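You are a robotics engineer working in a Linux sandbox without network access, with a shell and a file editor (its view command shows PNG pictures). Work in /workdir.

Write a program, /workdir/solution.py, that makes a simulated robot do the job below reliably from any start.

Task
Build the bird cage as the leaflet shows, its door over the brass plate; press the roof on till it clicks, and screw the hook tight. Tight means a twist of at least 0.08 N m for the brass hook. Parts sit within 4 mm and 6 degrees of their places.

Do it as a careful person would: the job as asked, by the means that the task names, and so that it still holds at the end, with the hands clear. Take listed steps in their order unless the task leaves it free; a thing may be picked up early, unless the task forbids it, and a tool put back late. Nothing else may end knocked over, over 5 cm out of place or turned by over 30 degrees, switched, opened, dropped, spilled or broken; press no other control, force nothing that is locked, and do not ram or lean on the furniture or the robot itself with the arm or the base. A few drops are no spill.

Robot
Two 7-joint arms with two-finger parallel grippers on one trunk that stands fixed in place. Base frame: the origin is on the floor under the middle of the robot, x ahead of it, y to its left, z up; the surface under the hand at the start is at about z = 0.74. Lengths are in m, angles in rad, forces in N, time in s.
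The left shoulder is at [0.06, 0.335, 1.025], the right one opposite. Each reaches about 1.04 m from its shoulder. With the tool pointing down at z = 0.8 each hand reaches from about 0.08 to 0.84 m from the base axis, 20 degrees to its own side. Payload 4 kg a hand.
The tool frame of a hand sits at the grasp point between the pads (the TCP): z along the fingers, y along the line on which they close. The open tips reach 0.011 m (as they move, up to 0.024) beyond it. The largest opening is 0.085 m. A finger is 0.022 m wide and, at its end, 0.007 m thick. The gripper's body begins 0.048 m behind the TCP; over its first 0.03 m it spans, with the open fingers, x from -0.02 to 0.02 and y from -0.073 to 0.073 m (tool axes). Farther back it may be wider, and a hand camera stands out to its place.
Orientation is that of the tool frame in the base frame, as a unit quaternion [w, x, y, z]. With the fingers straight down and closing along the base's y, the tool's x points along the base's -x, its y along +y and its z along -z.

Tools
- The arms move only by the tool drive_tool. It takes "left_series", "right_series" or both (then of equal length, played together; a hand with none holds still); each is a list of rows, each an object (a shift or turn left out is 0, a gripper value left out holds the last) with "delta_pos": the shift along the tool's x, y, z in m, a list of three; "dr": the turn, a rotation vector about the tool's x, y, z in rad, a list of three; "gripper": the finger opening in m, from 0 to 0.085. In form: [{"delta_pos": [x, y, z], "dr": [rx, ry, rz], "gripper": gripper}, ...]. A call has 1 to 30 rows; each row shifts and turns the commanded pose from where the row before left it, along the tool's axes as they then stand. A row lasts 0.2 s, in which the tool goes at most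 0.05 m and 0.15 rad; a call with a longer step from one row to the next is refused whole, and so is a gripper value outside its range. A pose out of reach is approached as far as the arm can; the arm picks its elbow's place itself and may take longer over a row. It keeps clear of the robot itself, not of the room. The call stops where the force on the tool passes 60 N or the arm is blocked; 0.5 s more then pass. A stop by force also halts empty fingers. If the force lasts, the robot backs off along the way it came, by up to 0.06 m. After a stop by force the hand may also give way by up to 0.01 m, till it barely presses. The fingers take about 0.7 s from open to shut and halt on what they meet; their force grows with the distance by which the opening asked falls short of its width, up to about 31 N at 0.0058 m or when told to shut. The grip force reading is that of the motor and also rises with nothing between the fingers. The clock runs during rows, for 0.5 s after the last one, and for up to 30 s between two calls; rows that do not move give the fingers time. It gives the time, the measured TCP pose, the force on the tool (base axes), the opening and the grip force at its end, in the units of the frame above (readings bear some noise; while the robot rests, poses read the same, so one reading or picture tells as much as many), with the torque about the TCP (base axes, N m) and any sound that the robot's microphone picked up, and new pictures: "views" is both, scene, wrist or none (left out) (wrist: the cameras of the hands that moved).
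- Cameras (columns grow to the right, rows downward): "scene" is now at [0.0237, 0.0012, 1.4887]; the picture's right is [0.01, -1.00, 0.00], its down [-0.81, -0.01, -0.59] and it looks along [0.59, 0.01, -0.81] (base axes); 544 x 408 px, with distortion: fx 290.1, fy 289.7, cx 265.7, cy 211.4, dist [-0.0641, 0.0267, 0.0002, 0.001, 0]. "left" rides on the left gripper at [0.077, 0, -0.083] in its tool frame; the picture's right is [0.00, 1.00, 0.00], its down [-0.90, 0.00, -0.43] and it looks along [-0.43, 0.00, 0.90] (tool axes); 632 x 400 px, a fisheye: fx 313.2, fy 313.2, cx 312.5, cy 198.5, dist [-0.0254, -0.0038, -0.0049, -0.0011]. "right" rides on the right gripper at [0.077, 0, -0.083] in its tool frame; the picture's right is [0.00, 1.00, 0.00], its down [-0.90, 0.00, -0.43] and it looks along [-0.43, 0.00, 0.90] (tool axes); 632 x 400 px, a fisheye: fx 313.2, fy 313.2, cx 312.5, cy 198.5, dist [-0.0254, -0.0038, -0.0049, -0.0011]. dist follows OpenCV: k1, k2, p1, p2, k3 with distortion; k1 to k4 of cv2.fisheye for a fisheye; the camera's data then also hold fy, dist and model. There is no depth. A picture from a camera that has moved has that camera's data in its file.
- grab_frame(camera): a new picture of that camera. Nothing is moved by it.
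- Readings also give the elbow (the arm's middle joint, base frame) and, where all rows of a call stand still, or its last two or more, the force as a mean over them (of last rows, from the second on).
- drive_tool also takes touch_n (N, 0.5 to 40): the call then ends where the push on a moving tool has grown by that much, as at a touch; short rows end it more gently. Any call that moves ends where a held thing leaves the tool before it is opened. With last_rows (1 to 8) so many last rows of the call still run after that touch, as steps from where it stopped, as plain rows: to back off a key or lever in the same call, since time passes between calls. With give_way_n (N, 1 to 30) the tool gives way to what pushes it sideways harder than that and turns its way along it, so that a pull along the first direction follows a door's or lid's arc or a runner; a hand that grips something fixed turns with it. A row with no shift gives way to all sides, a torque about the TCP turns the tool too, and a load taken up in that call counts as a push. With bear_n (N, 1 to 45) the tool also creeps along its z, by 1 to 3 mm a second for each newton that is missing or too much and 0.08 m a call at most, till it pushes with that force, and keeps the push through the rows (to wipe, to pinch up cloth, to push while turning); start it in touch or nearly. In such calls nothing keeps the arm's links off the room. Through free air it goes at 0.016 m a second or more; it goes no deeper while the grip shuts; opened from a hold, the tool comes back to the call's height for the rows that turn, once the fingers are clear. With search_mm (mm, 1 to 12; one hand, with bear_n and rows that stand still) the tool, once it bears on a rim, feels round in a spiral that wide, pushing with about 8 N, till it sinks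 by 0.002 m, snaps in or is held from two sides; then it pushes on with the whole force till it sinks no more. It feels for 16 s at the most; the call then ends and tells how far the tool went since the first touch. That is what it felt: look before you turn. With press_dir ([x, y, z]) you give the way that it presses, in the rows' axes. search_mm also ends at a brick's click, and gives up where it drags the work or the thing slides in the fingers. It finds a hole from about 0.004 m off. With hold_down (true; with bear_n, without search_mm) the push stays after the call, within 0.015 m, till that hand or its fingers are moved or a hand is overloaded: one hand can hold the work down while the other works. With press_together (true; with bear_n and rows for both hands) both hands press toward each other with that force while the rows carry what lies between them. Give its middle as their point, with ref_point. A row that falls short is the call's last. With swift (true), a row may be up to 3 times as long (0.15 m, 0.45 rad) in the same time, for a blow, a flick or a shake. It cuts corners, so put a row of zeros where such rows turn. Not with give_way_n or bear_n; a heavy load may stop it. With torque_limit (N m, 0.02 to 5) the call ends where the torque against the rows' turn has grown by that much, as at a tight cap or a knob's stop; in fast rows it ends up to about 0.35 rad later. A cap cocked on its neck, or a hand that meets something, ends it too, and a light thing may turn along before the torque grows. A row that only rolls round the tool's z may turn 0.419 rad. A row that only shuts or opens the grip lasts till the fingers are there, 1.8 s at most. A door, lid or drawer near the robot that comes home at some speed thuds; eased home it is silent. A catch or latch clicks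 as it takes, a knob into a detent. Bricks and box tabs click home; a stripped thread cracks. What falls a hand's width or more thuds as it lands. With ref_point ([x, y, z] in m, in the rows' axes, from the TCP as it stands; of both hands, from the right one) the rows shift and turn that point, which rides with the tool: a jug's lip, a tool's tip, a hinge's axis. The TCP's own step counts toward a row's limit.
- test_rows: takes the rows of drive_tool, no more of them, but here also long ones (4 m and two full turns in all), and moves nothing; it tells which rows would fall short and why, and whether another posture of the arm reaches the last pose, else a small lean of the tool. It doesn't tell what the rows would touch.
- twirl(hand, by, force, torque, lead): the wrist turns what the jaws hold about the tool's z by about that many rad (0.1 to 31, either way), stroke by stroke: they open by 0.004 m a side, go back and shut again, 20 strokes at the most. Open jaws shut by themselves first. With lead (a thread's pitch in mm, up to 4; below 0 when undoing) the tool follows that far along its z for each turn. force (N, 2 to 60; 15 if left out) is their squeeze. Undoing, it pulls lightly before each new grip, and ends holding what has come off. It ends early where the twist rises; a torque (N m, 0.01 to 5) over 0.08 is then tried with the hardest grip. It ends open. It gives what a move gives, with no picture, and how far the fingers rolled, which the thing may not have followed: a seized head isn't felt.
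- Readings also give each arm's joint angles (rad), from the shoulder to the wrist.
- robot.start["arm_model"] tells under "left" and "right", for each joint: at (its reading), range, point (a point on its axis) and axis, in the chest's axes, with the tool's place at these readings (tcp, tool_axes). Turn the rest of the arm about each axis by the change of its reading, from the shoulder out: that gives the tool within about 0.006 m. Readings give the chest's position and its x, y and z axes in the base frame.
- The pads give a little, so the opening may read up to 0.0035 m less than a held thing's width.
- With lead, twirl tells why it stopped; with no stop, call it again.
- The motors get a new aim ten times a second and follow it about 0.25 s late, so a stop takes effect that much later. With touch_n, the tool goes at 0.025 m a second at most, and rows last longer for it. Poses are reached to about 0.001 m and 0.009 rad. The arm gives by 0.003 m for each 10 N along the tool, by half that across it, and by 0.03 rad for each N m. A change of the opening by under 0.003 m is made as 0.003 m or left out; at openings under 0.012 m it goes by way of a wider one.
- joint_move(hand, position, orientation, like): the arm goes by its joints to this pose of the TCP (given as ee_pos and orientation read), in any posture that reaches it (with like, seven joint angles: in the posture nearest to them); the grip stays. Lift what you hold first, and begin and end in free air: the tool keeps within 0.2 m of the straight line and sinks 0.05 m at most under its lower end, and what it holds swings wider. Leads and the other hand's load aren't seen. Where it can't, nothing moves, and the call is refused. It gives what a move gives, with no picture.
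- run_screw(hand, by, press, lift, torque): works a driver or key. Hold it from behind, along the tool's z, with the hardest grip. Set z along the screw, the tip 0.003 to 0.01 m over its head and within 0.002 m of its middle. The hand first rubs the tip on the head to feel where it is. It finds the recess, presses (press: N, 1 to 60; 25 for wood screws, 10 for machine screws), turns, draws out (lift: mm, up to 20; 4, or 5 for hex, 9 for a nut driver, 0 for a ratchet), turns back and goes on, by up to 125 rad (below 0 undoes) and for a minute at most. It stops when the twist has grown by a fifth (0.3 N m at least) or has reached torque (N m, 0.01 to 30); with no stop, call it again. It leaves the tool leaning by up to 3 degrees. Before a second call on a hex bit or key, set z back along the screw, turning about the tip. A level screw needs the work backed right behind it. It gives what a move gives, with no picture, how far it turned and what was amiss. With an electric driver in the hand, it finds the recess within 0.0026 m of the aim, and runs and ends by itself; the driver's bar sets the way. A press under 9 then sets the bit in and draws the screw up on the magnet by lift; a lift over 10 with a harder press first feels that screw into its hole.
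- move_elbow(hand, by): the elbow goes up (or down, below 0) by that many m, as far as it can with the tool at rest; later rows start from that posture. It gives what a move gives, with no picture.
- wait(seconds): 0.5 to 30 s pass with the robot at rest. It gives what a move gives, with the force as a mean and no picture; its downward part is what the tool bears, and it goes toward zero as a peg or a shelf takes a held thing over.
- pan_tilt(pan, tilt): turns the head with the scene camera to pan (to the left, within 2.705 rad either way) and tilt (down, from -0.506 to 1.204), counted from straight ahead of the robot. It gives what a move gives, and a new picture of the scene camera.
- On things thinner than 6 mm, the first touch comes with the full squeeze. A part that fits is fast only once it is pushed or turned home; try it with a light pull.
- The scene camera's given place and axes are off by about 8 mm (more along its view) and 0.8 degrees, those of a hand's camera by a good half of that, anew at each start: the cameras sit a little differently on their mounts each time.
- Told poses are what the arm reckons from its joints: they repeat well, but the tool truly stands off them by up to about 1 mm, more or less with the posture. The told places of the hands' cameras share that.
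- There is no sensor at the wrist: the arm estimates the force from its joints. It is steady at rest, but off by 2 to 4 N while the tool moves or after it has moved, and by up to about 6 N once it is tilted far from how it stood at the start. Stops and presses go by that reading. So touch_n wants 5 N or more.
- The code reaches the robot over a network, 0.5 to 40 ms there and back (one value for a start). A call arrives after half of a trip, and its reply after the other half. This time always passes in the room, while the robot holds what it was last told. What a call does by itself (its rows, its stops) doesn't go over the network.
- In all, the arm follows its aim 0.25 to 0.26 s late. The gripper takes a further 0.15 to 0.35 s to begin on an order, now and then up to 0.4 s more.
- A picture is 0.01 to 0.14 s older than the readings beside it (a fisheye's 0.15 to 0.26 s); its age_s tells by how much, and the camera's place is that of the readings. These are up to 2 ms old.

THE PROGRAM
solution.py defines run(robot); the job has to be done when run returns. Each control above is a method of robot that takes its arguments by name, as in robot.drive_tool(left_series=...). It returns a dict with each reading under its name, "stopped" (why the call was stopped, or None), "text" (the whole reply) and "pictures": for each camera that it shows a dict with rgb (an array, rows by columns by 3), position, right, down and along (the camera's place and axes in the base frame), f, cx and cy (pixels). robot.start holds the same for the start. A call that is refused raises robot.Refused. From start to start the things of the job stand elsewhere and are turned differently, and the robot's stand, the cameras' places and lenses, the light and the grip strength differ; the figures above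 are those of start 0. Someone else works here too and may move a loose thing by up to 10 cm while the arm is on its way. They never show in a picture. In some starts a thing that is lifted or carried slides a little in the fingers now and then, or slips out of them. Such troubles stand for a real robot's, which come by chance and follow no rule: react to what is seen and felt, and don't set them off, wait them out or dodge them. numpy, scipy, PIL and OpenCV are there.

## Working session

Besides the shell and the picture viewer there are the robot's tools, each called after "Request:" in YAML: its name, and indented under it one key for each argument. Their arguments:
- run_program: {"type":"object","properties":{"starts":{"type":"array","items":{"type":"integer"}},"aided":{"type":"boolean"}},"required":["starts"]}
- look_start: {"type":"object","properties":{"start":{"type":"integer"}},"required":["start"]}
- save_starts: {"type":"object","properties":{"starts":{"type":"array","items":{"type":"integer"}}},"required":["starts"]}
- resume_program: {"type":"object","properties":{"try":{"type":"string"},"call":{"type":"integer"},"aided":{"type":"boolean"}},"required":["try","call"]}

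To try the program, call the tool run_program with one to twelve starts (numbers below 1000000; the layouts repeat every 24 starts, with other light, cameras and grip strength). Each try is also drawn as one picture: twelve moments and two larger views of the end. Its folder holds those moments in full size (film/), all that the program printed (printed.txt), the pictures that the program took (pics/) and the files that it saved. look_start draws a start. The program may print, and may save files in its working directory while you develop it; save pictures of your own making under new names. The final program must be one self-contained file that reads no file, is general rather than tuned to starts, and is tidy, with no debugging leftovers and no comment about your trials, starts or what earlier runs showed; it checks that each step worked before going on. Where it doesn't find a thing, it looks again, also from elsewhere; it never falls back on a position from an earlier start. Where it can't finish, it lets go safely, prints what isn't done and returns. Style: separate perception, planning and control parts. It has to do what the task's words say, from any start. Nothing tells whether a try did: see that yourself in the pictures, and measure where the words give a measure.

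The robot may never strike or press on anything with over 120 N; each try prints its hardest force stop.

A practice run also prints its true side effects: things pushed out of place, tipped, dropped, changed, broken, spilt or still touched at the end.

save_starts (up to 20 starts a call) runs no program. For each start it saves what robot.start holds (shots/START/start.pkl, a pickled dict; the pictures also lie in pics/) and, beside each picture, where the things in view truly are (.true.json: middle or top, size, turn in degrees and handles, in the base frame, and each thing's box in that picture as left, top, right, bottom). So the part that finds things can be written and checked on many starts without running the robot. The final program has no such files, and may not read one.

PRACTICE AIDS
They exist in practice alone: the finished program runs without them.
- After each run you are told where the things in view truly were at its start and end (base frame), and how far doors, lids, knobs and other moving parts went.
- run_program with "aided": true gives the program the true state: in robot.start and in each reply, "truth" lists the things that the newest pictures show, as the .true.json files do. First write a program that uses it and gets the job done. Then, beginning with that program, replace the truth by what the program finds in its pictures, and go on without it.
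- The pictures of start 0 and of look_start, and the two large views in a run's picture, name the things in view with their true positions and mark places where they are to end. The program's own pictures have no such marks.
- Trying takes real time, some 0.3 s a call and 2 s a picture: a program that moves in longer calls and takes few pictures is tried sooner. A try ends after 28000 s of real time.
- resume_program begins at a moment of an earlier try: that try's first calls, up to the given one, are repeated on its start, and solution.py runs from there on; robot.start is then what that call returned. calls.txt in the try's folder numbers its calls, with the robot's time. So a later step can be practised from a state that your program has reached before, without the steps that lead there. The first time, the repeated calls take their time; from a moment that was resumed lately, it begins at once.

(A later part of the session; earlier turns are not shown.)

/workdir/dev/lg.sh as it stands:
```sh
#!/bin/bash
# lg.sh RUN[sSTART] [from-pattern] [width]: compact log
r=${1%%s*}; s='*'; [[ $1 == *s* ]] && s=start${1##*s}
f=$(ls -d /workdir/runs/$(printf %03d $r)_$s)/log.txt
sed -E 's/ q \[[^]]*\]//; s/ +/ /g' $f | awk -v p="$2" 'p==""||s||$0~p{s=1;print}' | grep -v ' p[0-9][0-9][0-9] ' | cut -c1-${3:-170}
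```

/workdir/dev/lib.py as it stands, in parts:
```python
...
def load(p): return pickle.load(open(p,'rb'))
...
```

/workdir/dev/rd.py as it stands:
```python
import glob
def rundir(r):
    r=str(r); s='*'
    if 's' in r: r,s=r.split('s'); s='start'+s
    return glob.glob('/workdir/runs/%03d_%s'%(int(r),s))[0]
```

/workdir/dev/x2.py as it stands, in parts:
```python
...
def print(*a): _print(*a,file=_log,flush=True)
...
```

```bash
cd /workdir; for f in runs/03[3-7]_start*/log.txt; do grep -B3 'TROUBLE.*slipped out' $f | awk -v f=$(basename $(dirname $f)) '/^  #/{l=$0} /^==/{t=$0} /TROUBLE/{match(l,/\[[^]]*\]/); p=substr(l,RSTART,RLENGTH); match(l,/ w [-0-9.]*/); print f, $0, "|", t, p, substr(l,RSTART,RLENGTH)}'; done | cut -c1-170; echo; for r in 37s55 37s52 37s57; do echo --- $r; dev/lg.sh $r 'TROUBLE|CHECK perch|LOWERED|FALLEN|ENDCOST|== put_back' 150 | grep -B4 -A4 -E 'TROUBLE the (perch|first side grille has|second seed)'; done
```

```text
033_start10 TROUBLE the first side grille slipped out of the fingers #99 | == lift first side grille  [0.7055, 0.2457, 1.0654]  w 0.0
033_start11 TROUBLE the second side grille slipped out of the fingers #170 | == lift second side grille  [0.7686, 0.225, 0.9743]  w 0.0
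033_start11 TROUBLE the first seed cup slipped out of the fingers #348 | == lift first seed cup  [0.5657, -0.1772, 0.9075]  w 0.0226
035_start0 TROUBLE the first side grille slipped out of the fingers #96 | == DROP first side grille 9 [0.6822, 0.2087, 1.0925]  w 0.0128
035_start10 TROUBLE the perch slipped out of the fingers #484 | == DROP perch 10 [0.5039, 0.3686, 0.9644]  w 0.0184
035_start10 TROUBLE the sliding door slipped out of the fingers #1192 | == DROP sliding door 8 [0.4992, -0.356, 0.9767]  w 0.0208
035_start10 TROUBLE the hook slipped out of the fingers #1396 | == DROP hook 7 [0.4738, -0.4234, 0.9063]  w 0.0333
035_start2 TROUBLE the floor pan slipped out of the fingers #54 | == DROP floor pan 9 [0.5139, 0.2609, 0.9355]  w 0.01
035_start2 TROUBLE the floor pan slipped out of the fingers #131 | == lift floor pan  [0.4678, 0.2198, 0.8693]  w 0.0
035_start2 TROUBLE the first seed cup slipped out of the fingers #550 | == DROP first seed cup 6 [0.4632, -0.16, 0.8723]  w 0.0428
035_start2 TROUBLE the perch slipped out of the fingers #937 | == DROP perch 10 [0.5379, 0.3781, 0.9645]  w 0.0185
035_start2 TROUBLE the sliding door slipped out of the fingers #1117 | == DROP sliding door 9 [0.4916, -0.3827, 1.0225]  w 0.0208
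035_start7 TROUBLE the second side grille slipped out of the fingers #179 | == DROP second side grille 6 [0.7617, 0.2306, 1.0015]  w 0.0128
035_start7 TROUBLE the back grille slipped out of the fingers #312 | == DROP back grille 8 [0.7938, 0.1838, 1.0675]  w 0.0128
035_start7 TROUBLE the first seed cup slipped out of the fingers #469 | == DROP first seed cup 8 [0.5765, -0.2926, 0.9158]  w 0.0435
035_start7 TROUBLE the perch slipped out of the fingers #637 | == DROP perch 10 [0.5402, 0.3911, 0.9639]  w 0.0182
035_start7 TROUBLE the front grille slipped out of the fingers #709 | == DROP front grille 10 [0.6564, 0.2716, 1.0931]  w 0.0128
035_start7 TROUBLE the sliding door slipped out of the fingers #870 | == DROP sliding door 9 [0.4495, -0.2501, 1.0]  w 0.0208
036_start30 TROUBLE the floor pan slipped out of the fingers #52 | == lift floor pan  [0.4818, 0.2114, 0.8128]  w 0.0
037_start49 TROUBLE the floor pan slipped out of the fingers #54 | == lift floor pan  [0.4639, 0.2239, 0.8156]  w 0.0
037_start51 TROUBLE the first side grille slipped out of the fingers #102 | == lift first side grille  [0.7279, 0.2297, 1.0087]  w 0.0
037_start51 TROUBLE the hook slipped out of the fingers #719 | == lift hook  [0.4899, -0.3982, 0.8271]  w 0.0049
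037_start52 TROUBLE the front grille slipped out of the fingers #499 | == lift front grille  [0.6809, 0.3177, 1.0445]  w 0.0
037_start55 TROUBLE the floor pan slipped out of the fingers #52 | == lift floor pan  [0.5167, 0.2559, 0.9793]  w 0.0
037_start59 TROUBLE the roof slipped out of the fingers #547 | == lift roof  [0.7108, -0.3134, 0.9653]  w 0.0
037_start59 TROUBLE the hook slipped out of the fingers #656 | == lift hook  [0.5119, -0.4149, 0.8267]  w 0.0048

--- 37s55
 FIT perch:0.13/0.46 cage frame:0.87/0.80 | perch [ 0.1 0.2 0.1 -0. 0.1 0.2] cage frame [0. 0. 0. 0. 0. 0.] n 495
 FIT perch:0.16/0.53 cage frame:0.87/0.80 | perch [-0. 1.3 0.9 -0. -0.7 1.1] cage frame [0. 0. 0. 0. 0. 0.] n 461
 FIT perch:0.18/0.44 cage frame:0.87/0.80 | perch [-0.7 -0.5 6.6 0. 0.4 -0.6] cage frame [0. 0. 0. 0. 0. 0.] n 469
 FIT perch:0.12/0.20 cage frame:0.87/0.79 | perch [ 0.5 -0.4 -0.9 -0. -0.4 -0.7] cage frame [0. 0. 0. 0. 0. 0.] n 480
TROUBLE the perch is not seen in its place #512
== find_again
 #513 r drive 5 [0.4433, -0.0671, 0.9991] F [-1.1, -4.0, -0.8] [0.5, -0.12, 0.37] w 0.0849 ey -0.30 t 1017.1
 #514 r drive 1 [0.4442, -0.0664, 1.0299] F [0.7, -2.6, -2.0] [0.21, -0.09, 0.31] w 0.0849 ey -0.32 t 1017.8
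 #515 r joint 0 [0.33, -0.3801, 1.1396] F [-1.1, -0.5, -0.5] [0.18, -0.17, 0.04] w 0.0849 ey -0.33 t 1023.6
--- 37s52
 BRING [ 0.13 1.34 -0.36 0.36 -0.43 -0.14]
 #138 l drive 3 {'touch_n': 9} [0.6448, -0.1147, 1.0955] F [-2.4, -1.8, 0.2] [0.33, -0.13, 0.17] w 0.006 ey 0.08 t 333.8
 ENDCOST 0.2
 ENDCOST inf
TROUBLE the first side grille has shifted too far in the fingers #138
== put_back first side grille 
 #139 l drive 1 [0.6448, -0.1147, 1.0958] F [-2.5, -1.7, 0.3] [0.32, -0.14, 0.16] w 0.006 ey 0.08 t 334.5
 #140 l drive 20 [0.6136, 0.2883, 1.0962] F [-0.3, -3.3, -0.2] [0.52, -0.03, -0.06] w 0.006 ey 0.39 t 339.3
 #141 l drive 8 [0.6127, 0.2874, 0.9599] F [-1.3, -1.0, -1.5] [0.24, -0.04, 0.05] w 0.006 ey 0.40 t 341.4
--- 37s57
 #340 r drive 1 [0.4916, -0.1785, 1.0302] F [-1.5, 2.0, -1.7] [0.12, 0.26, -0.21] w 0.0599 ey -0.46 t 687.8
 FIT second seed cup:0.85 | second seed cup [ 0.5 -0.6 0. 0. 0. -0.1] n 42
 #343 r drive 6 [0.5075, -0.2031, 0.8156] F [-2.7, 1.3, -1.5] [0.06, 0.07, -0.11] w 0.0599 ey -0.49 t 690.8
 FIT second seed cup:0.00 | second seed cup [ 0.1 -0. 0. 0. 0. 0. ] n 111
TROUBLE the second seed cup is not where it was #345
== find_again
 #346 r drive 6 [0.5071, -0.2023, 1.0302] F [-0.8, 2.3, 0.1] [-0.17, 0.14, -0.17] w 0.0599 ey -0.47 t 693.8
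 #347 r joint 0 [0.3298, -0.3801, 1.1401] F [-0.5, 2.6, 0.0] [-0.31, 0.05, -0.08] w 0.0599 ey -0.33 t 699.6
 #348 l drive 1 [0.3302, 0.3803, 1.1402] F [-0.4, 0.3, 0.6] [-0.08, 0.0, 0.03] w 0.0851 ey 0.33 t 700.4
```

```bash
cd /workdir; awk '/== run perch/{c++} c==1' runs/037_start55/log.txt | awk '/== insert/{f=1} f' | grep -v '^ *#.*drive [0-9]*  ' | head -70 | cut -c1-200
```

```text
== insert perch 
  #496 p118 left insert perch
  #498 p119 right insert perch
     FIT cage frame:0.91/0.79 | cage frame [ 0.  0.  0.  0.  0. -0.] n 390
     FIT perch:0.29/0.37 cage frame:0.88/0.81 first side grille:0.72/0.73 second side grille:0.47/0.54 | perch [ 0.2 -1.3  2.5  0.  -0.1 -0.1] cage frame [0. 0. 0. 0. 0. 0.] first side grille [-0.6 -0
     FIT perch:0.33/0.25 cage frame:0.88/0.79 first side grille:0.74/0.73 second side grille:0.42/0.51 | perch [-2.9 -0.7 -1.6  0.  -3.7 -0.6] cage frame [0. 0. 0. 0. 0. 0.] first side grille [-0.2 -0
     FIT perch:0.35/0.26 cage frame:0.89/0.81 first side grille:0.70/0.73 second side grille:0.50/0.53 | perch [-2.2 -1.   0.2  0.   1.6 -0.4] cage frame [0. 0. 0. 0. 0. 0.] first side grille [-0.1  0
     FIT perch:0.33/0.20 cage frame:0.89/0.80 first side grille:0.71/0.75 second side grille:0.44/0.53 | perch [ 0.1 -1.2  1.6  0.  -1.4 -0.9] cage frame [0. 0. 0. 0. 0. 0.] first side grille [-0.  0.
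     HOLD [ 1.8 -0.5  6.9 -0.1  2.5 -0.1] 5.8s
     BRING [-0.13  1.44  9.01 -0.06 -0.16  0.08]
  #499 l drive 4 {'touch_n': 9} [0.6165, -0.022, 0.8872] F [-2.7, 0.7, 3.2] [0.05, -0.35, 0.15] w 0.0121 q [ 0.54  0.96 -0.02  0.83 -0.02  1.33 -2.12] ey 0.16 t 991.0
  #501 p120 left insert perch
  #503 p121 right insert perch
     FIT cage frame:0.86/0.84 | cage frame [ 0.   0.1  0.   0.   0.  -0. ] n 388
     FIT perch:0.31/0.19 cage frame:0.82/0.82 first side grille:0.78/0.76 second side grille:0.50/0.57 | perch [-0.2 -0.  -0.3 -0.  -0.3 -0.5] cage frame [0. 0. 0. 0. 0. 0.] first side grille [ 0.  -0
     FIT perch:0.24/0.21 cage frame:0.82/0.82 first side grille:0.75/0.77 second side grille:0.50/0.56 | perch [-1.5 -0.4  0.4  0.   1.  -0.2] cage frame [0. 0. 0. 0. 0. 0.] first side grille [-0.  0.
     FIT perch:0.28/0.20 cage frame:0.82/0.83 first side grille:0.76/0.80 second side grille:0.47/0.54 | perch [-0.7 -0.5  0.2  0.  -1.6 -0.4] cage frame [0. 0. 0. 0. 0. 0.] first side grille [ 0.  0.
     FIT perch:0.35/0.15 cage frame:0.82/0.81 first side grille:0.76/0.73 second side grille:0.44/0.57 | perch [-0.2 -0.5 -1.2  0.  -0.4 -0.7] cage frame [0. 0. 0. 0. 0. 0.] first side grille [-0.  0.
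     HOLD [ 1.6 -0.6  6.5 -0.1  2.2 -0.7] 5.4s
     BRING [ 0.05  0.35  2.02 -0.04  0.14  0.64]
  #504 l drive 3 {'touch_n': 9} [0.617, -0.0216, 0.8853] F [-2.3, 1.7, 2.9] [-0.18, -0.32, 0.06] w 0.0121 q [ 0.54  0.97 -0.02  0.82 -0.01  1.34 -2.11] ey 0.16 t 999.6
  #505 l drive 9 {'touch_n': 6} [0.6167, -0.0225, 0.8716] F [-0.5, 0.5, 3.4] [0.14, 0.12, -0.02] w 0.0121 q [ 0.54  0.98 -0.02  0.84 -0.01  1.31 -2.1 ] ey 0.15 t 1001.9
  #506 l drive 6 {'touch_n': 6} [0.6165, -0.0222, 0.8624] F [-2.1, 2.1, 0.9] [-0.31, -0.08, 0.19] w 0.0121 q [ 0.54  0.99 -0.02  0.86 -0.02  1.28 -2.1 ] ey 0.16 t 1003.6
     LOWERED True [-0.08  0.28 -3.47  0.1  -0.02 -0.18]
== check perch 
  #510 p122 left check perch
  #512 p123 right check perch
     FIT perch:0.04/0.09 cage frame:0.86/0.79 | perch [ 0.  -0.3 -1.3  0.   0.2 -0. ] cage frame [0. 0. 0. 0. 0. 0.] n 497
     FIT perch:0.13/0.41 cage frame:0.88/0.80 | perch [-0.1  4.5 -3.9  0.   0.8 -0.2] cage frame [0. 0. 0. 0. 0. 0.] n 473
     FIT perch:0.10/0.43 cage frame:0.87/0.80 | perch [-0.4  3.2  2.1 -0.   0.6 -0.2] cage frame [0. 0. 0. 0. 0. 0.] n 468
     FIT perch:0.21/0.48 cage frame:0.87/0.80 | perch [ 0.  -5.4  4.3  0.  -0.1  0.2] cage frame [0. 0. 0. 0. 0. 0.] n 470
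     FIT cage frame:0.87/0.80 | cage frame [-0.  0.  0.  0.  0. -0.] n 379
     FIT perch:0.13/0.46 cage frame:0.87/0.80 | perch [ 0.1  0.2  0.1 -0.   0.1  0.2] cage frame [0. 0. 0. 0. 0. 0.] n 495
     FIT perch:0.16/0.53 cage frame:0.87/0.80 | perch [-0.   1.3  0.9 -0.  -0.7  1.1] cage frame [0. 0. 0. 0. 0. 0.] n 461
     FIT perch:0.18/0.44 cage frame:0.87/0.80 | perch [-0.7 -0.5  6.6  0.   0.4 -0.6] cage frame [0. 0. 0. 0. 0. 0.] n 469
     FIT perch:0.12/0.20 cage frame:0.87/0.79 | perch [ 0.5 -0.4 -0.9 -0.  -0.4 -0.7] cage frame [0. 0. 0. 0. 0. 0.] n 480
TROUBLE the perch is not seen in its place #512
== find_again
  #515 r joint 0  [0.33, -0.3801, 1.1396] F [-1.1, -0.5, -0.5] [0.18, -0.17, 0.04] w 0.0849 q [-0.16 -0.1   0.02  1.65  0.    1.58  0.18] ey -0.33 t 1023.6
  #517 l joint 0  [0.3294, 0.3799, 1.1403] F [-1.8, 1.9, 0.8] [-0.25, -0.12, 0.11] w 0.0205 q [-0.12 -0.1   0.05  1.65  0.01  1.59  0.18] ey 0.33 t 1032.2
  #519 l joint 0  [0.4604, 0.2802, 1.0474] F [-2.9, 1.9, 0.8] [-0.21, -0.18, -0.12] w 0.0849 q [ 0.21 -0.09  0.01  2.08  0.17  0.64 -0.32] ey 0.34 t 1037.2
  #521 p124 left again
  #522 l joint 0  [0.5983, 0.25, 1.0779] F [-4.0, 2.4, -0.3] [-0.34, -0.37, -0.22] w 0.0849 q [ 0.22  0.16  0.    1.79  0.25  0.56 -0.38] ey 0.32 t 1039.8
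  #524 p125 left again
  #525 l joint 0  [0.3295, 0.3798, 1.1401] F [-1.5, 0.5, 0.4] [-0.08, -0.04, 0.11] w 0.0849 q [-0.14 -0.1   0.04  1.65  0.    1.59  0.18] ey 0.33 t 1044.5
  #527 r joint 0  [0.461, -0.28, 1.0469] F [-2.0, -4.0, 0.2] [0.56, -0.33, 0.39] w 0.0849 q [ 0.21 -0.09  0.01  2.09  0.18  0.63 -0.32] ey -0.34 t 1048.7
  #529 p126 right again
  #530 r joint 0  [0.5973, -0.2507, 1.0771] F [0.5, -3.7, -1.5] [0.5, -0.16, 0.38] w 0.0849 q [ 0.23  0.16  0.01  1.8   0.26  0.56 -0.4 ] ey -0.32 t 1052.0
  #532 p127 right again
  #533 r joint 0  [0.3293, -0.3804, 1.1404] F [-1.3, -3.6, -0.4] [0.63, -0.24, 0.06] w 0.0849 q [-0.15 -0.1   0.03  1.65  0.    1.59  0.18] ey -0.33 t 1056.8
     FIND cage frame 7 (0.6156 -0.0196 0.7400 y0.06 t0.00) 25.8s
     FIND roof 1 (0.7313 -0.2705 0.7400 y3.91 t0.00) 5.7s
     FIND grille rack 2 (0.7474 0.2487 0.7400 y-102.34 t0.00) 4.4s
     FIND perch holder 1 (0.5376 0.3907 0.7400 y-88.42 t0.00) 1.7s
     FIND door holder 3 (0.4695 -0.2784 0.7400 y-95.79 t0.00) 3.6s
== look_about [ 0.62 -0.02  0.78]
  #534 l joint 0  [0.5626, -0.0203, 1.0576] F [-0.4, 1.7, 0.3] [-0.18, 0.17, -0.19] w 0.0849 q [ 0.78  0.46 -0.02  1.35  0.46  0.99 -0.99] ey 0.20 t 1090.8
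  #537 p128 left about
  #539 l joint 0  [0.5629, 0.0804, 1.0299] F [-2.4, 1.7, 0.8] [-0.1, -0.2, 0.16] w 0.0849 q [ 0.44  0.52  0.06  1.23 -0.13  1.26 -2.46] ey 0.25 t 1099.7
  #542 p129 left about
  #545 l joint 0  [0.467, -0.0208, 1.0301] F [-2.2, 0.3, -0.1] [-0.09, -0.13, -0.09] w 0.0849 q [ 0.81  0.4  -0.06  1.47  0.32  1.07  2.15] ey 0.21 t 1118.1
  #548 p130 left about
  #551 l joint 0  [0.5682, -0.0635, 1.0302] F [-3.0, 0.9, 0.7] [-0.14, -0.15, 0.09] w 0.0849 q [ 0.69  0.61 -0.01  1.11  0.09  1.13  0.64] ey 0.18 t 1127.8
  #554 p131 left about
  #557 l joint 0  [0.3295, 0.3799, 1.1399] F [-1.8, 0.5, -0.2] [-0.1, -0.17, 0.11] w 0.0849 q [-0.16 -0.1   0.03  1.65 -0.    1.59  0.19] ey 0.33 t 1135.2
  #558 r joint 0  [0.5619, -0.0211, 1.0579] F [-2.7, -4.8, -1.7] [0.59, -0.64, 0.38] w 0.0849 q [ 0.72  0.4  -0.01  1.46  0.45  0.93 -0.94] ey -0.23 t 1139.4
  #561 p132 right about
  #563 r joint 0  [0.5632, -0.1217, 1.0298] F [0.0, -2.6, -1.6] [0.41, -0.19, 0.17] w 0.0849 q [ 0.36  0.49  0.06  1.28 -0.15  1.25 -2.37] ey -0.27 t 1149.1
  #566 p133 right about
  #569 r joint 0  [0.4672, -0.021, 1.0302] F [0.3, -3.4, -1.6] [0.36, -0.02, 0.21] w 0.0849 q [ 0.75  0.33 -0.06  1.57  0.3   1.02  2.21] ey -0.24 t 1167.5
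```

```bash
cd /workdir; awk '/== run perch/{c++} c==1' runs/037_start55/log.txt | awk '/== insert/{exit} 1' | cut -c1-170 | sed 's/cage frame \[.*//; s/ q \[.*//'; grep -E 'FALLEN|== run|CHECK perch' runs/037_start55/log.txt | tail -8; ls runs/037_start55 | grep -E '^f.*p1(1[0-9]|2[0-3])' | tr '\n' ' '
```

```text
== run perch left cost 0.9 
  #465 r drive 4  [0.6463, -0.0508, 1.0298] F [-1.3, -3.6, -2.6] [0.3, -0.32, 0.29] w 0.045
  #466 r joint 0  [0.3295, -0.38, 1.1398] F [-0.5, -2.9, -0.5] [0.31, -0.13, 0.25] w 0.045
  #467 l drive 5  [0.6089, 0.1142, 1.0652] F [-2.3, 4.7, 0.4] [-0.24, -0.08, 0.12] w 0.0853
  #468 l joint 0  [0.5367, 0.4135, 1.0299] F [-1.5, -0.2, 1.6] [0.01, -0.24, 0.19] w 0.0853
  #469 l drive 1  [0.5367, 0.4133, 1.0299] F [-1.5, -0.1, 1.6] [0.0, -0.24, 0.2] w 0.0353
  #471 p111 left run perch
     FIT perch holder:0.64 | perch holder [1.6 2.4 0.  0.  0.  0.1] n 189
     FIT perch:0.54 | perch [ 0.2 -0.1  0.   0.   0.   0.4] n 97
     FIT perch holder:0.70 | perch holder [ 0.1  0.3  0.   0.   0.  -0.3] n 96
  #472 l drive 5  [0.5388, 0.4115, 0.8366] F [-2.7, 3.1, 1.1] [-0.46, -0.34, 0.19] w 0.0353
  #474 p112 left run perch
     FIT perch holder:0.66 | perch holder [-0.2 -0.2  0.   0.   0.   0.1] n 184
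     FIT perch:0.63 | perch [ 0.5 -0.1  0.   0.   0.  -0.1] n 92
     FIT perch holder:0.71 | perch holder [-0.1  0.1  0.   0.   0.  -0. ] n 92
  #475 l drive 1  [0.5386, 0.4124, 0.8271] F [-1.8, 1.3, 1.7] [-0.09, -0.26, 0.28] w 0.0353
  #476 l drive 9 {'touch_n': 9} [0.5387, 0.4115, 0.7861] F [-1.6, 1.6, 2.4] [-0.14, -0.18, 0.2] w 0.0353
  #477 l drive 1  [0.5387, 0.4115, 0.7862] F [-1.7, 1.5, 2.6] [-0.18, -0.18, 0.2] w 0.0121
== lift perch 
  #478 l drive 12  [0.5379, 0.4113, 0.9649] F [-0.8, 0.4, 1.1] [0.03, -0.12, 0.03] w 0.0121
== carry_over perch 
  #480 p113 left carry_over perch
     FIT perch:0.72 | perch [ 0.6 -0.3  2.4  0.   3.4 -0.1] n 75
     HOLD [ 0.5 -0.4  2.3 -0.2  3.4  0.1] 0.1s
  #481 r joint 0  [0.4439, -0.0663, 1.0292] F [-0.3, -5.4, -1.4] [0.66, -0.22, 0.71] w 0.045
  #482 r drive 3  [0.4964, -0.0526, 0.9736] F [-2.4, -4.7, -1.5] [0.56, -0.47, 0.6] w 0.0849
  #483 l drive 17  [0.616, -0.0208, 0.9667] F [-2.5, 1.9, -0.3] [-0.24, -0.31, 0.16] w 0.0121
  #485 p114 left carry_over perch
  #487 p115 right carry_over perch
     FIT cage frame:0.83/0.82 | 
     FIT perch:0.56/0.85 cage frame:0.82/0.81 first side grille:0.81/0.82 second side grille:0.81/0.55 | perch [ 1.   0.9  1.9 -0.  -0.7 -0.2] 
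     HOLD [ 1.5  0.5  4.3 -0.2  2.7 -0.1] 2.2s
     BRING [ 0.65 -0.34 -1.92 -0.08  0.66  0.04]
  #488 l drive 4 {'touch_n': 9} [0.6153, -0.0217, 0.9684] F [-2.1, 2.6, 0.5] [-0.38, -0.16, 0.22] w 0.0121
  #490 p116 left carry_over perch
  #492 p117 right carry_over perch
     FIT cage frame:0.86/0.84 | 
     FIT perch:0.67/0.86 cage frame:0.83/0.85 first side grille:0.81/0.79 second side grille:0.80/0.56 | perch [ 0.1  0.3  0.1 -0.  -0.   0. ] 
     HOLD [ 1.5  0.7  4.4 -0.2  2.6 -0.1] 2.3s
     BRING [ 0.45  0.04 -0.1  -0.09  0.2   0.02]
  #493 l drive 4 {'touch_n': 9} [0.6154, -0.0216, 0.9693] F [-2.6, 2.4, 0.9] [-0.34, -0.3, 0.18] w 0.0121
     ENDCOST 0.2
     ENDCOST 0.0
  #494 l drive 16 {'touch_n': 9} [0.6153, -0.0224, 0.8943] F [-1.5, 2.2, 4.9] [-0.14, -0.08, 0.12] w 0.0121
== run perch left cost 0.9 
     FALLEN perch True [0.594, -0.014, 0.777] (0.5942 -0.0144 0.7768 y-53.16 t6.60) perch 22.8s
== run perch left cost 1.0 
     CHECK perch [-1.14  0.04 -0.47 -0.01  0.27  0.06] (0.6154 -0.0212 0.8445 y90.14 t0.27)
== run front grille left cost 11.7 
== run sliding door right cost 2.6 
== run roof right cost 1.5 
== run hook right cost 8.5 
f125_p110.jpg f126_p111.jpg f127_p111.jpg f128_p111.jpg f129_p112.jpg f130_p112.jpg f131_p112.jpg f132_p113.jpg f133_p115.jpg f134_p115.jpg f135_p117.jpg f136_p117.jpg f137_p119.jpg f138_p119.jpg f139_p119.jpg f140_p119.jpg f141_p119.jpg f142_p121.jpg f143_p121.jpg f144_p121.jpg f145_p121.jpg f146_p121.jpg f147_p123.jpg f148_p123.jpg f149_p123.jpg f150_p123.jpg f151_p123.jpg f152_p123.jpg f153_p123.jpg f154_p123.jpg f155_p123.jpg 
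```

```bash
cd /workdir; python3 - <<'EOF'
import cv2,numpy as np
ims=[cv2.imread(f'runs/037_start55/{n}.jpg') for n in ('f136_p117','f138_p119')]
im=np.hstack(ims); cv2.imwrite('pics/v.png',cv2.resize(im,None,fx=0.75,fy=0.75,interpolation=cv2.INTER_AREA))
EOF
```

```text
(no output)
```

View /workdir/pics/v.png

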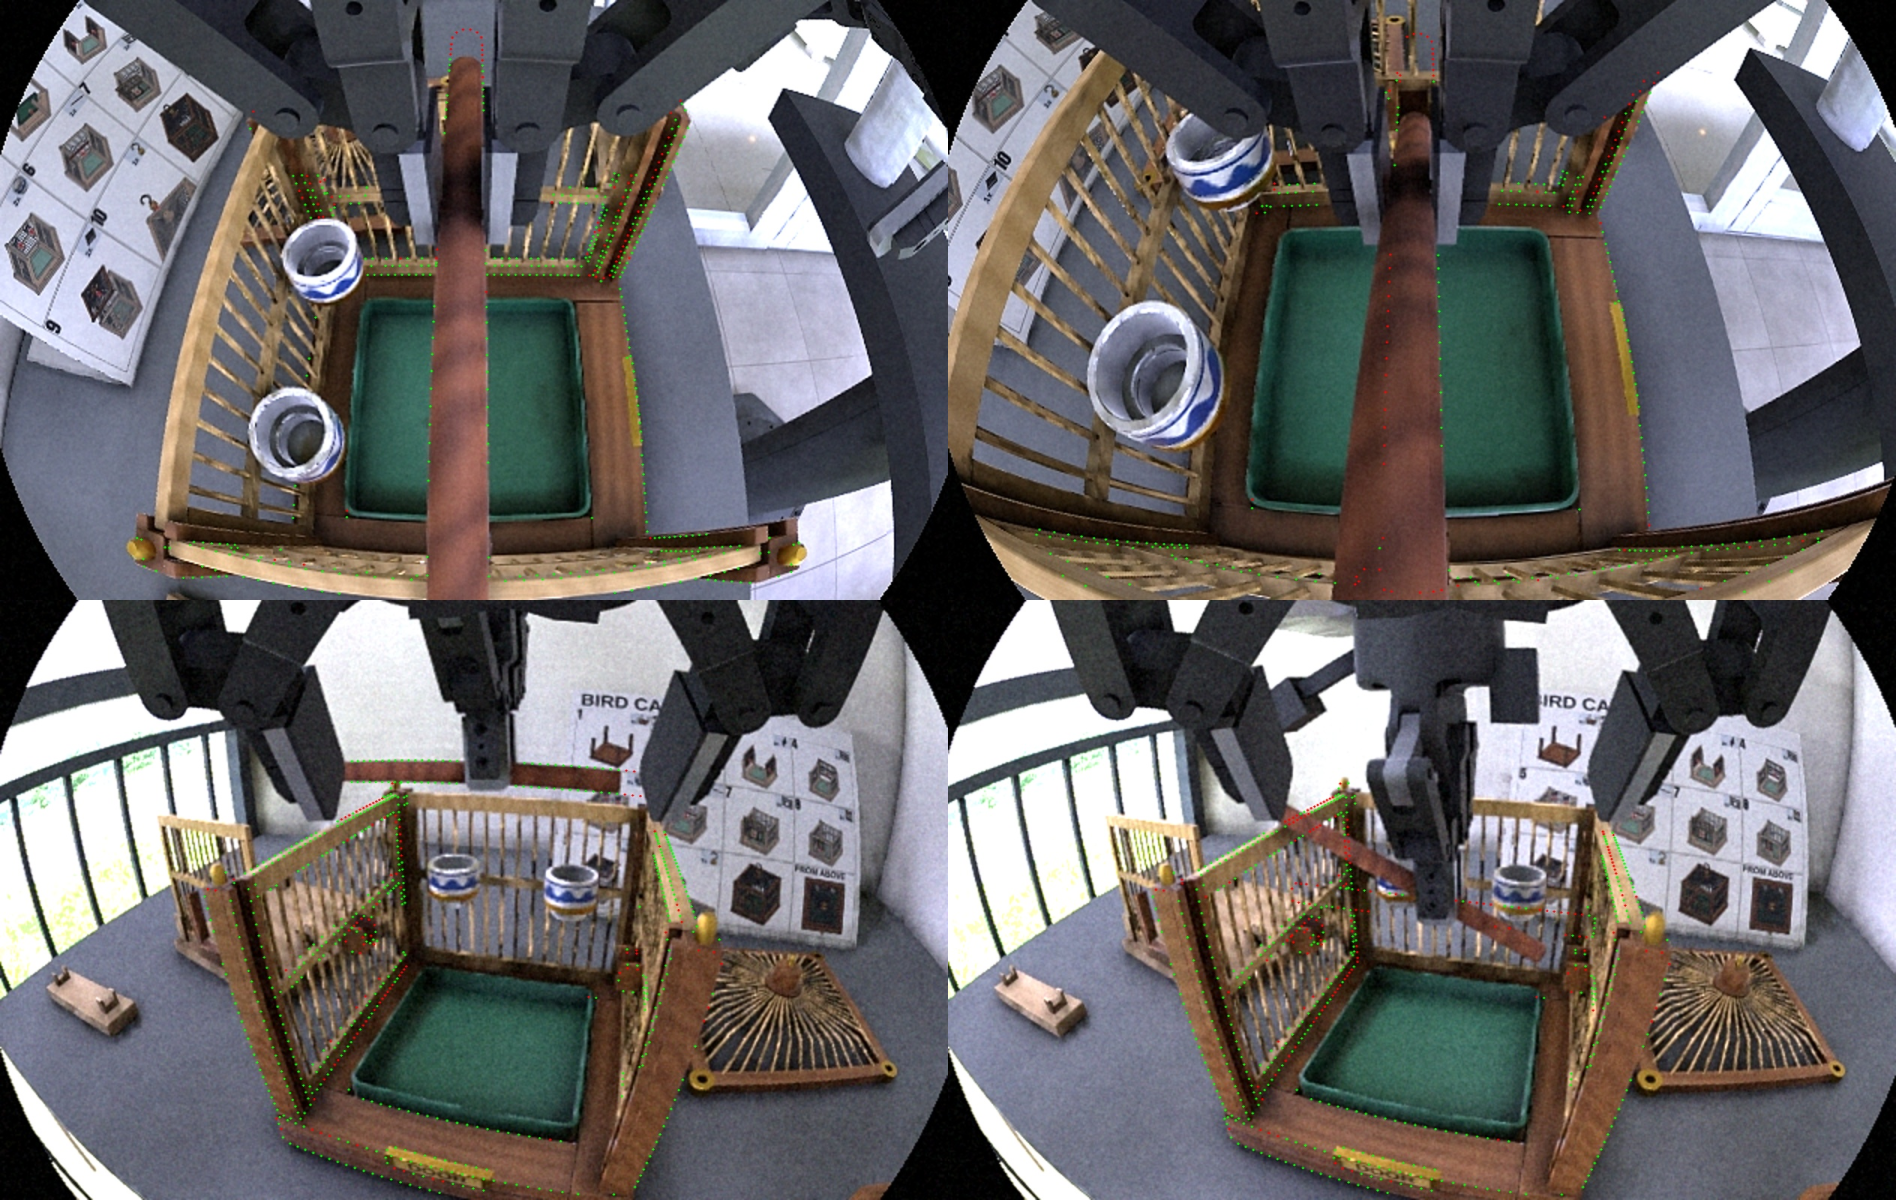

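```bash
cd /workdir; python3 - <<'EOF'
import cv2,numpy as np
ims=[cv2.imread(f'runs/037_start55/{n}.jpg') for n in ('f127_p111','f130_p112','f132_p113')]+[cv2.imread('runs/037_start55/f134_p115.jpg')[:800]]
im=np.vstack([np.hstack(ims[:2]),np.hstack(ims[2:])]); cv2.imwrite('pics/v.png',cv2.resize(im,None,fx=0.75,fy=0.75,interpolation=cv2.INTER_AREA))
import pickle
for n in ('p110','p111','p112','p113','p114','p116','p118'):
    d=pickle.load(open(f'runs/037_start55/{n}.pkl','rb')); print(n,[(t['name'],t['centre'],t['yaw'],t.get('tilt')) for t in d['truth'] if 'perch' in t['name']], d['state']['left_ee_pos'], d['things']['perch'][:3,3].round(4))
EOF
```

```text
p110 [('wooden perch', [0.538, 0.436, 0.771], -89.0, 4), ('perch holder', [0.539, 0.392, 0.757], -89.0, 0)] [0.6282, 0.0808, 1.0185] [0.5365 0.4135 0.772 ]
p111 [('wooden perch', [0.538, 0.436, 0.771], -89.0, 4), ('perch holder', [0.539, 0.392, 0.757], -89.0, 0)] [0.5367, 0.4133, 1.0299] [0.5365 0.4135 0.772 ]
p112 [('wooden perch', [0.538, 0.436, 0.771], -89.0, 4), ('perch holder', [0.539, 0.392, 0.757], -89.0, 0)] [0.5383, 0.412, 0.8363] [0.5388 0.4117 0.772 ]
p113 [('wooden perch', [0.537, 0.436, 0.949], -89.0, 5), ('perch holder', [0.539, 0.392, 0.757], -89.0, 0)] [0.5381, 0.4113, 0.9644] [0.538  0.4113 0.9502]
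p114 [('wooden perch', [0.615, 0.003, 0.949], -90.0, 1)] [0.6158, -0.0211, 0.9667] [ 0.6154 -0.0207  0.95  ]
p116 [('wooden perch', [0.615, 0.002, 0.951], -90.0, 0)] [0.6153, -0.0216, 0.9687] [ 0.6158 -0.0204  0.95  ]
p118 [('wooden perch', [0.615, -0.002, 0.89], -90.0, 25), ('perch holder', [0.539, 0.392, 0.757], -89.0, 0)] [0.6152, -0.0224, 0.8943] [ 0.6159 -0.021   0.8755]
```

View /workdir/pics/v.png

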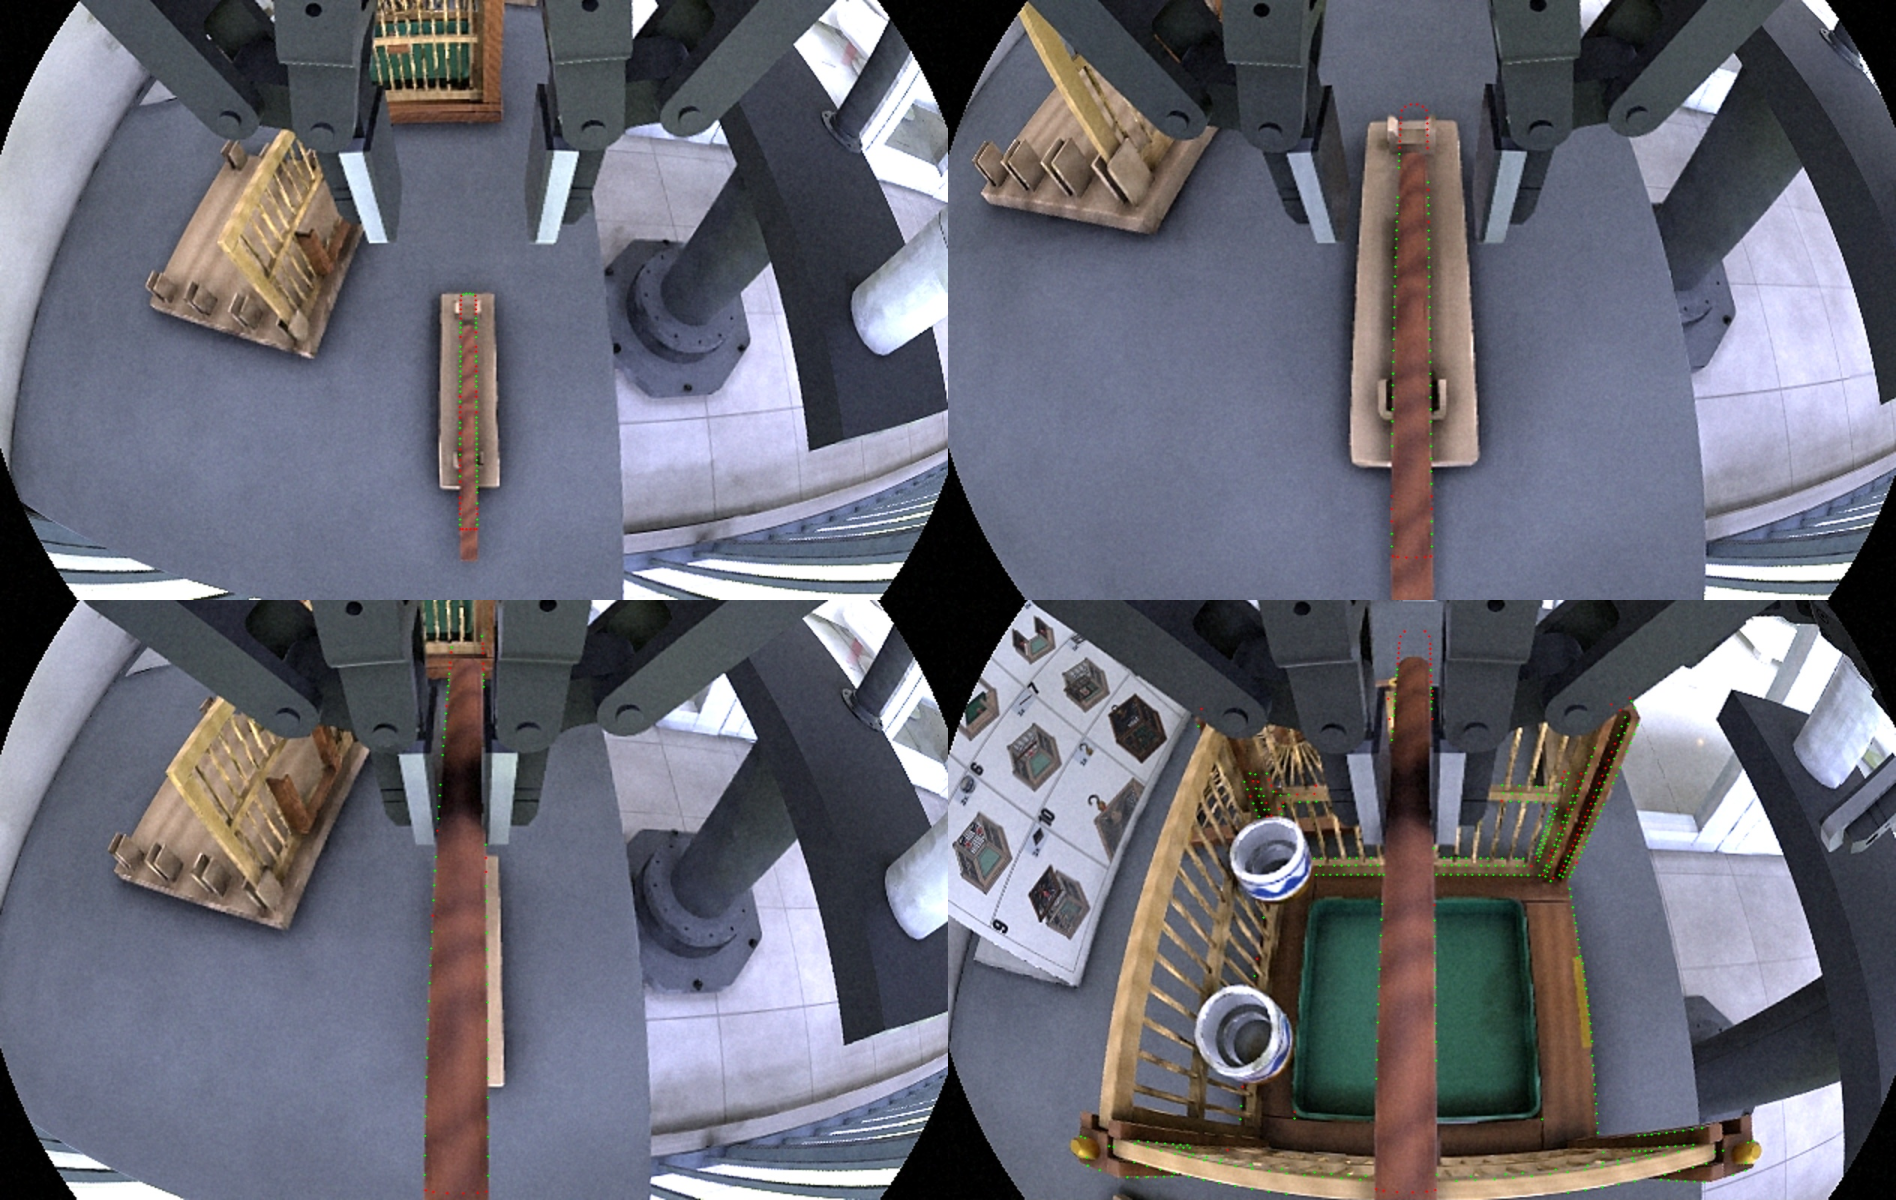

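```bash
cd /workdir; python3 - <<'EOF'
import pickle,glob
last=None
for f in sorted(glob.glob('runs/037_start55/p*.pkl'))[:112]:
    d=pickle.load(open(f,'rb')); t=[(t['name'],t['centre']) for t in d['truth'] if t['name'] in('wooden perch',)]
    if t and t!=last: print(f[-8:],d['tag'],t,[(t['centre'],t.get('tilt')) for t in d['truth'] if t['name']=='floor pan']); last=t
EOF
grep -B3 -A4 'TROUBLE the first seed cup slipped' runs/033_start11/log.txt | cut -c1-150;  grep -B3 -A3 'TROUBLE the floor pan slipped' runs/037_start55/log.txt | cut -c1-150; cat dev/res.py dev/mkres.py; ls runs/037_start51/state* runs/037_start59/state*
```

```text
p000.pkl  [('wooden perch', [0.539, 0.392, 0.772])] [([0.536, 0.187, 0.751], 0)]
p012.pkl again [('wooden perch', [0.538, 0.436, 0.771])] [([0.52, 0.264, 0.769], 15)]
== lift first seed cup 
  #348 r drive 12  [0.5657, -0.1772, 0.9075] F [0.4, 0.7, 2.8] [-0.26, 0.09, 0.12] w 0.0226 q [-0.07  0.74 -0.05  1.42 -0.6   1.21  2.1 ] ey -0.35 t 7
      >> stopped in row 9 (right hand): the held thing left the tool; the commanded pose is now the measured one
TROUBLE the first seed cup slipped out of the fingers #348
== look_around
  #349 r drive 4  [0.5652, -0.1778, 1.0308] F [-0.2, 2.6, 2.1] [-0.54, -0.02, -0.06] w 0.0 q [-0.07  0.61 -0.06  1.23 -0.56  1.48  1.92] ey -0.35 t 71
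  #350 r joint 0  [0.3299, -0.3803, 1.1401] F [-0.5, 0.9, 2.0] [-0.26, 0.13, 0.05] w 0.0 q [-0.09 -0.1   0.09  1.65  0.01  1.59  0.18] ey -0.33 t 716.
  #351 l drive 1  [0.3303, 0.3799, 1.1404] F [-1.0, -0.7, -1.3] [0.13, 0.0, 0.22] w 0.085 q [-0.1  -0.1   0.07  1.65  0.01  1.59  0.17] ey 0.33 t 717.
== lift floor pan 
  #52 l drive 13  [0.5167, 0.2559, 0.9793] F [-2.8, 1.5, 0.6] [-0.33, -0.36, 0.02] w 0.0 q [ 0.15  0.42 -0.02  1.54  0.01  1.17 -0.14] ey 0.31 t 170.4
      >> stopped in row 13 (left hand): the held thing left the tool; the commanded pose is now the measured one
TROUBLE the floor pan slipped out of the fingers #52
== put_back floor pan 
== find_again
  #53 l drive 2  [0.5164, 0.2561, 1.0303] F [-2.8, 0.7, 0.4] [-0.2, -0.28, -0.04] w 0.0 q [ 0.15  0.38 -0.02  1.43  0.01  1.33 -0.14] ey 0.31 t 171.3
_run0 = Job.run
def _resumed(self):
    restore(self, ST); self.crew.clear_hands = lambda: None; self.crew.survey = lambda: None; _run0(self)
Job.run = _resumed
"""mkres.py run call -> dev/_st.py with ST = state"""
import sys,glob,pickle,numpy as np
from rd import rundir
st=pickle.load(open(rundir(sys.argv[1])+'/state_%03d.pkl'%int(sys.argv[2]),'rb'))
def c(x):
    if isinstance(x,dict): return {k:c(v) for k,v in x.items()}
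    if isinstance(x,np.ndarray): return x.tolist()
    return x
open('/workdir/dev/_st.py','w').write('ST = '+repr(c(st))+'\n')
runs/037_start51/state_041.pkl
runs/037_start51/state_087.pkl
runs/037_start51/state_102.pkl
runs/037_start51/state_168.pkl
runs/037_start51/state_230.pkl
runs/037_start51/state_331.pkl
runs/037_start51/state_416.pkl
runs/037_start51/state_457.pkl
runs/037_start51/state_500.pkl
runs/037_start51/state_543.pkl
runs/037_start51/state_609.pkl
runs/037_start51/state_653.pkl
runs/037_start51/state_704.pkl
runs/037_start51/state_719.pkl
runs/037_start59/state_042.pkl
runs/037_start59/state_083.pkl
runs/037_start59/state_149.pkl
runs/037_start59/state_230.pkl
runs/037_start59/state_305.pkl
runs/037_start59/state_346.pkl
runs/037_start59/state_389.pkl
runs/037_start59/state_432.pkl
runs/037_start59/state_488.pkl
runs/037_start59/state_532.pkl
runs/037_start59/state_547.pkl
runs/037_start59/state_589.pkl
runs/037_start59/state_641.pkl
runs/037_start59/state_656.pkl
```

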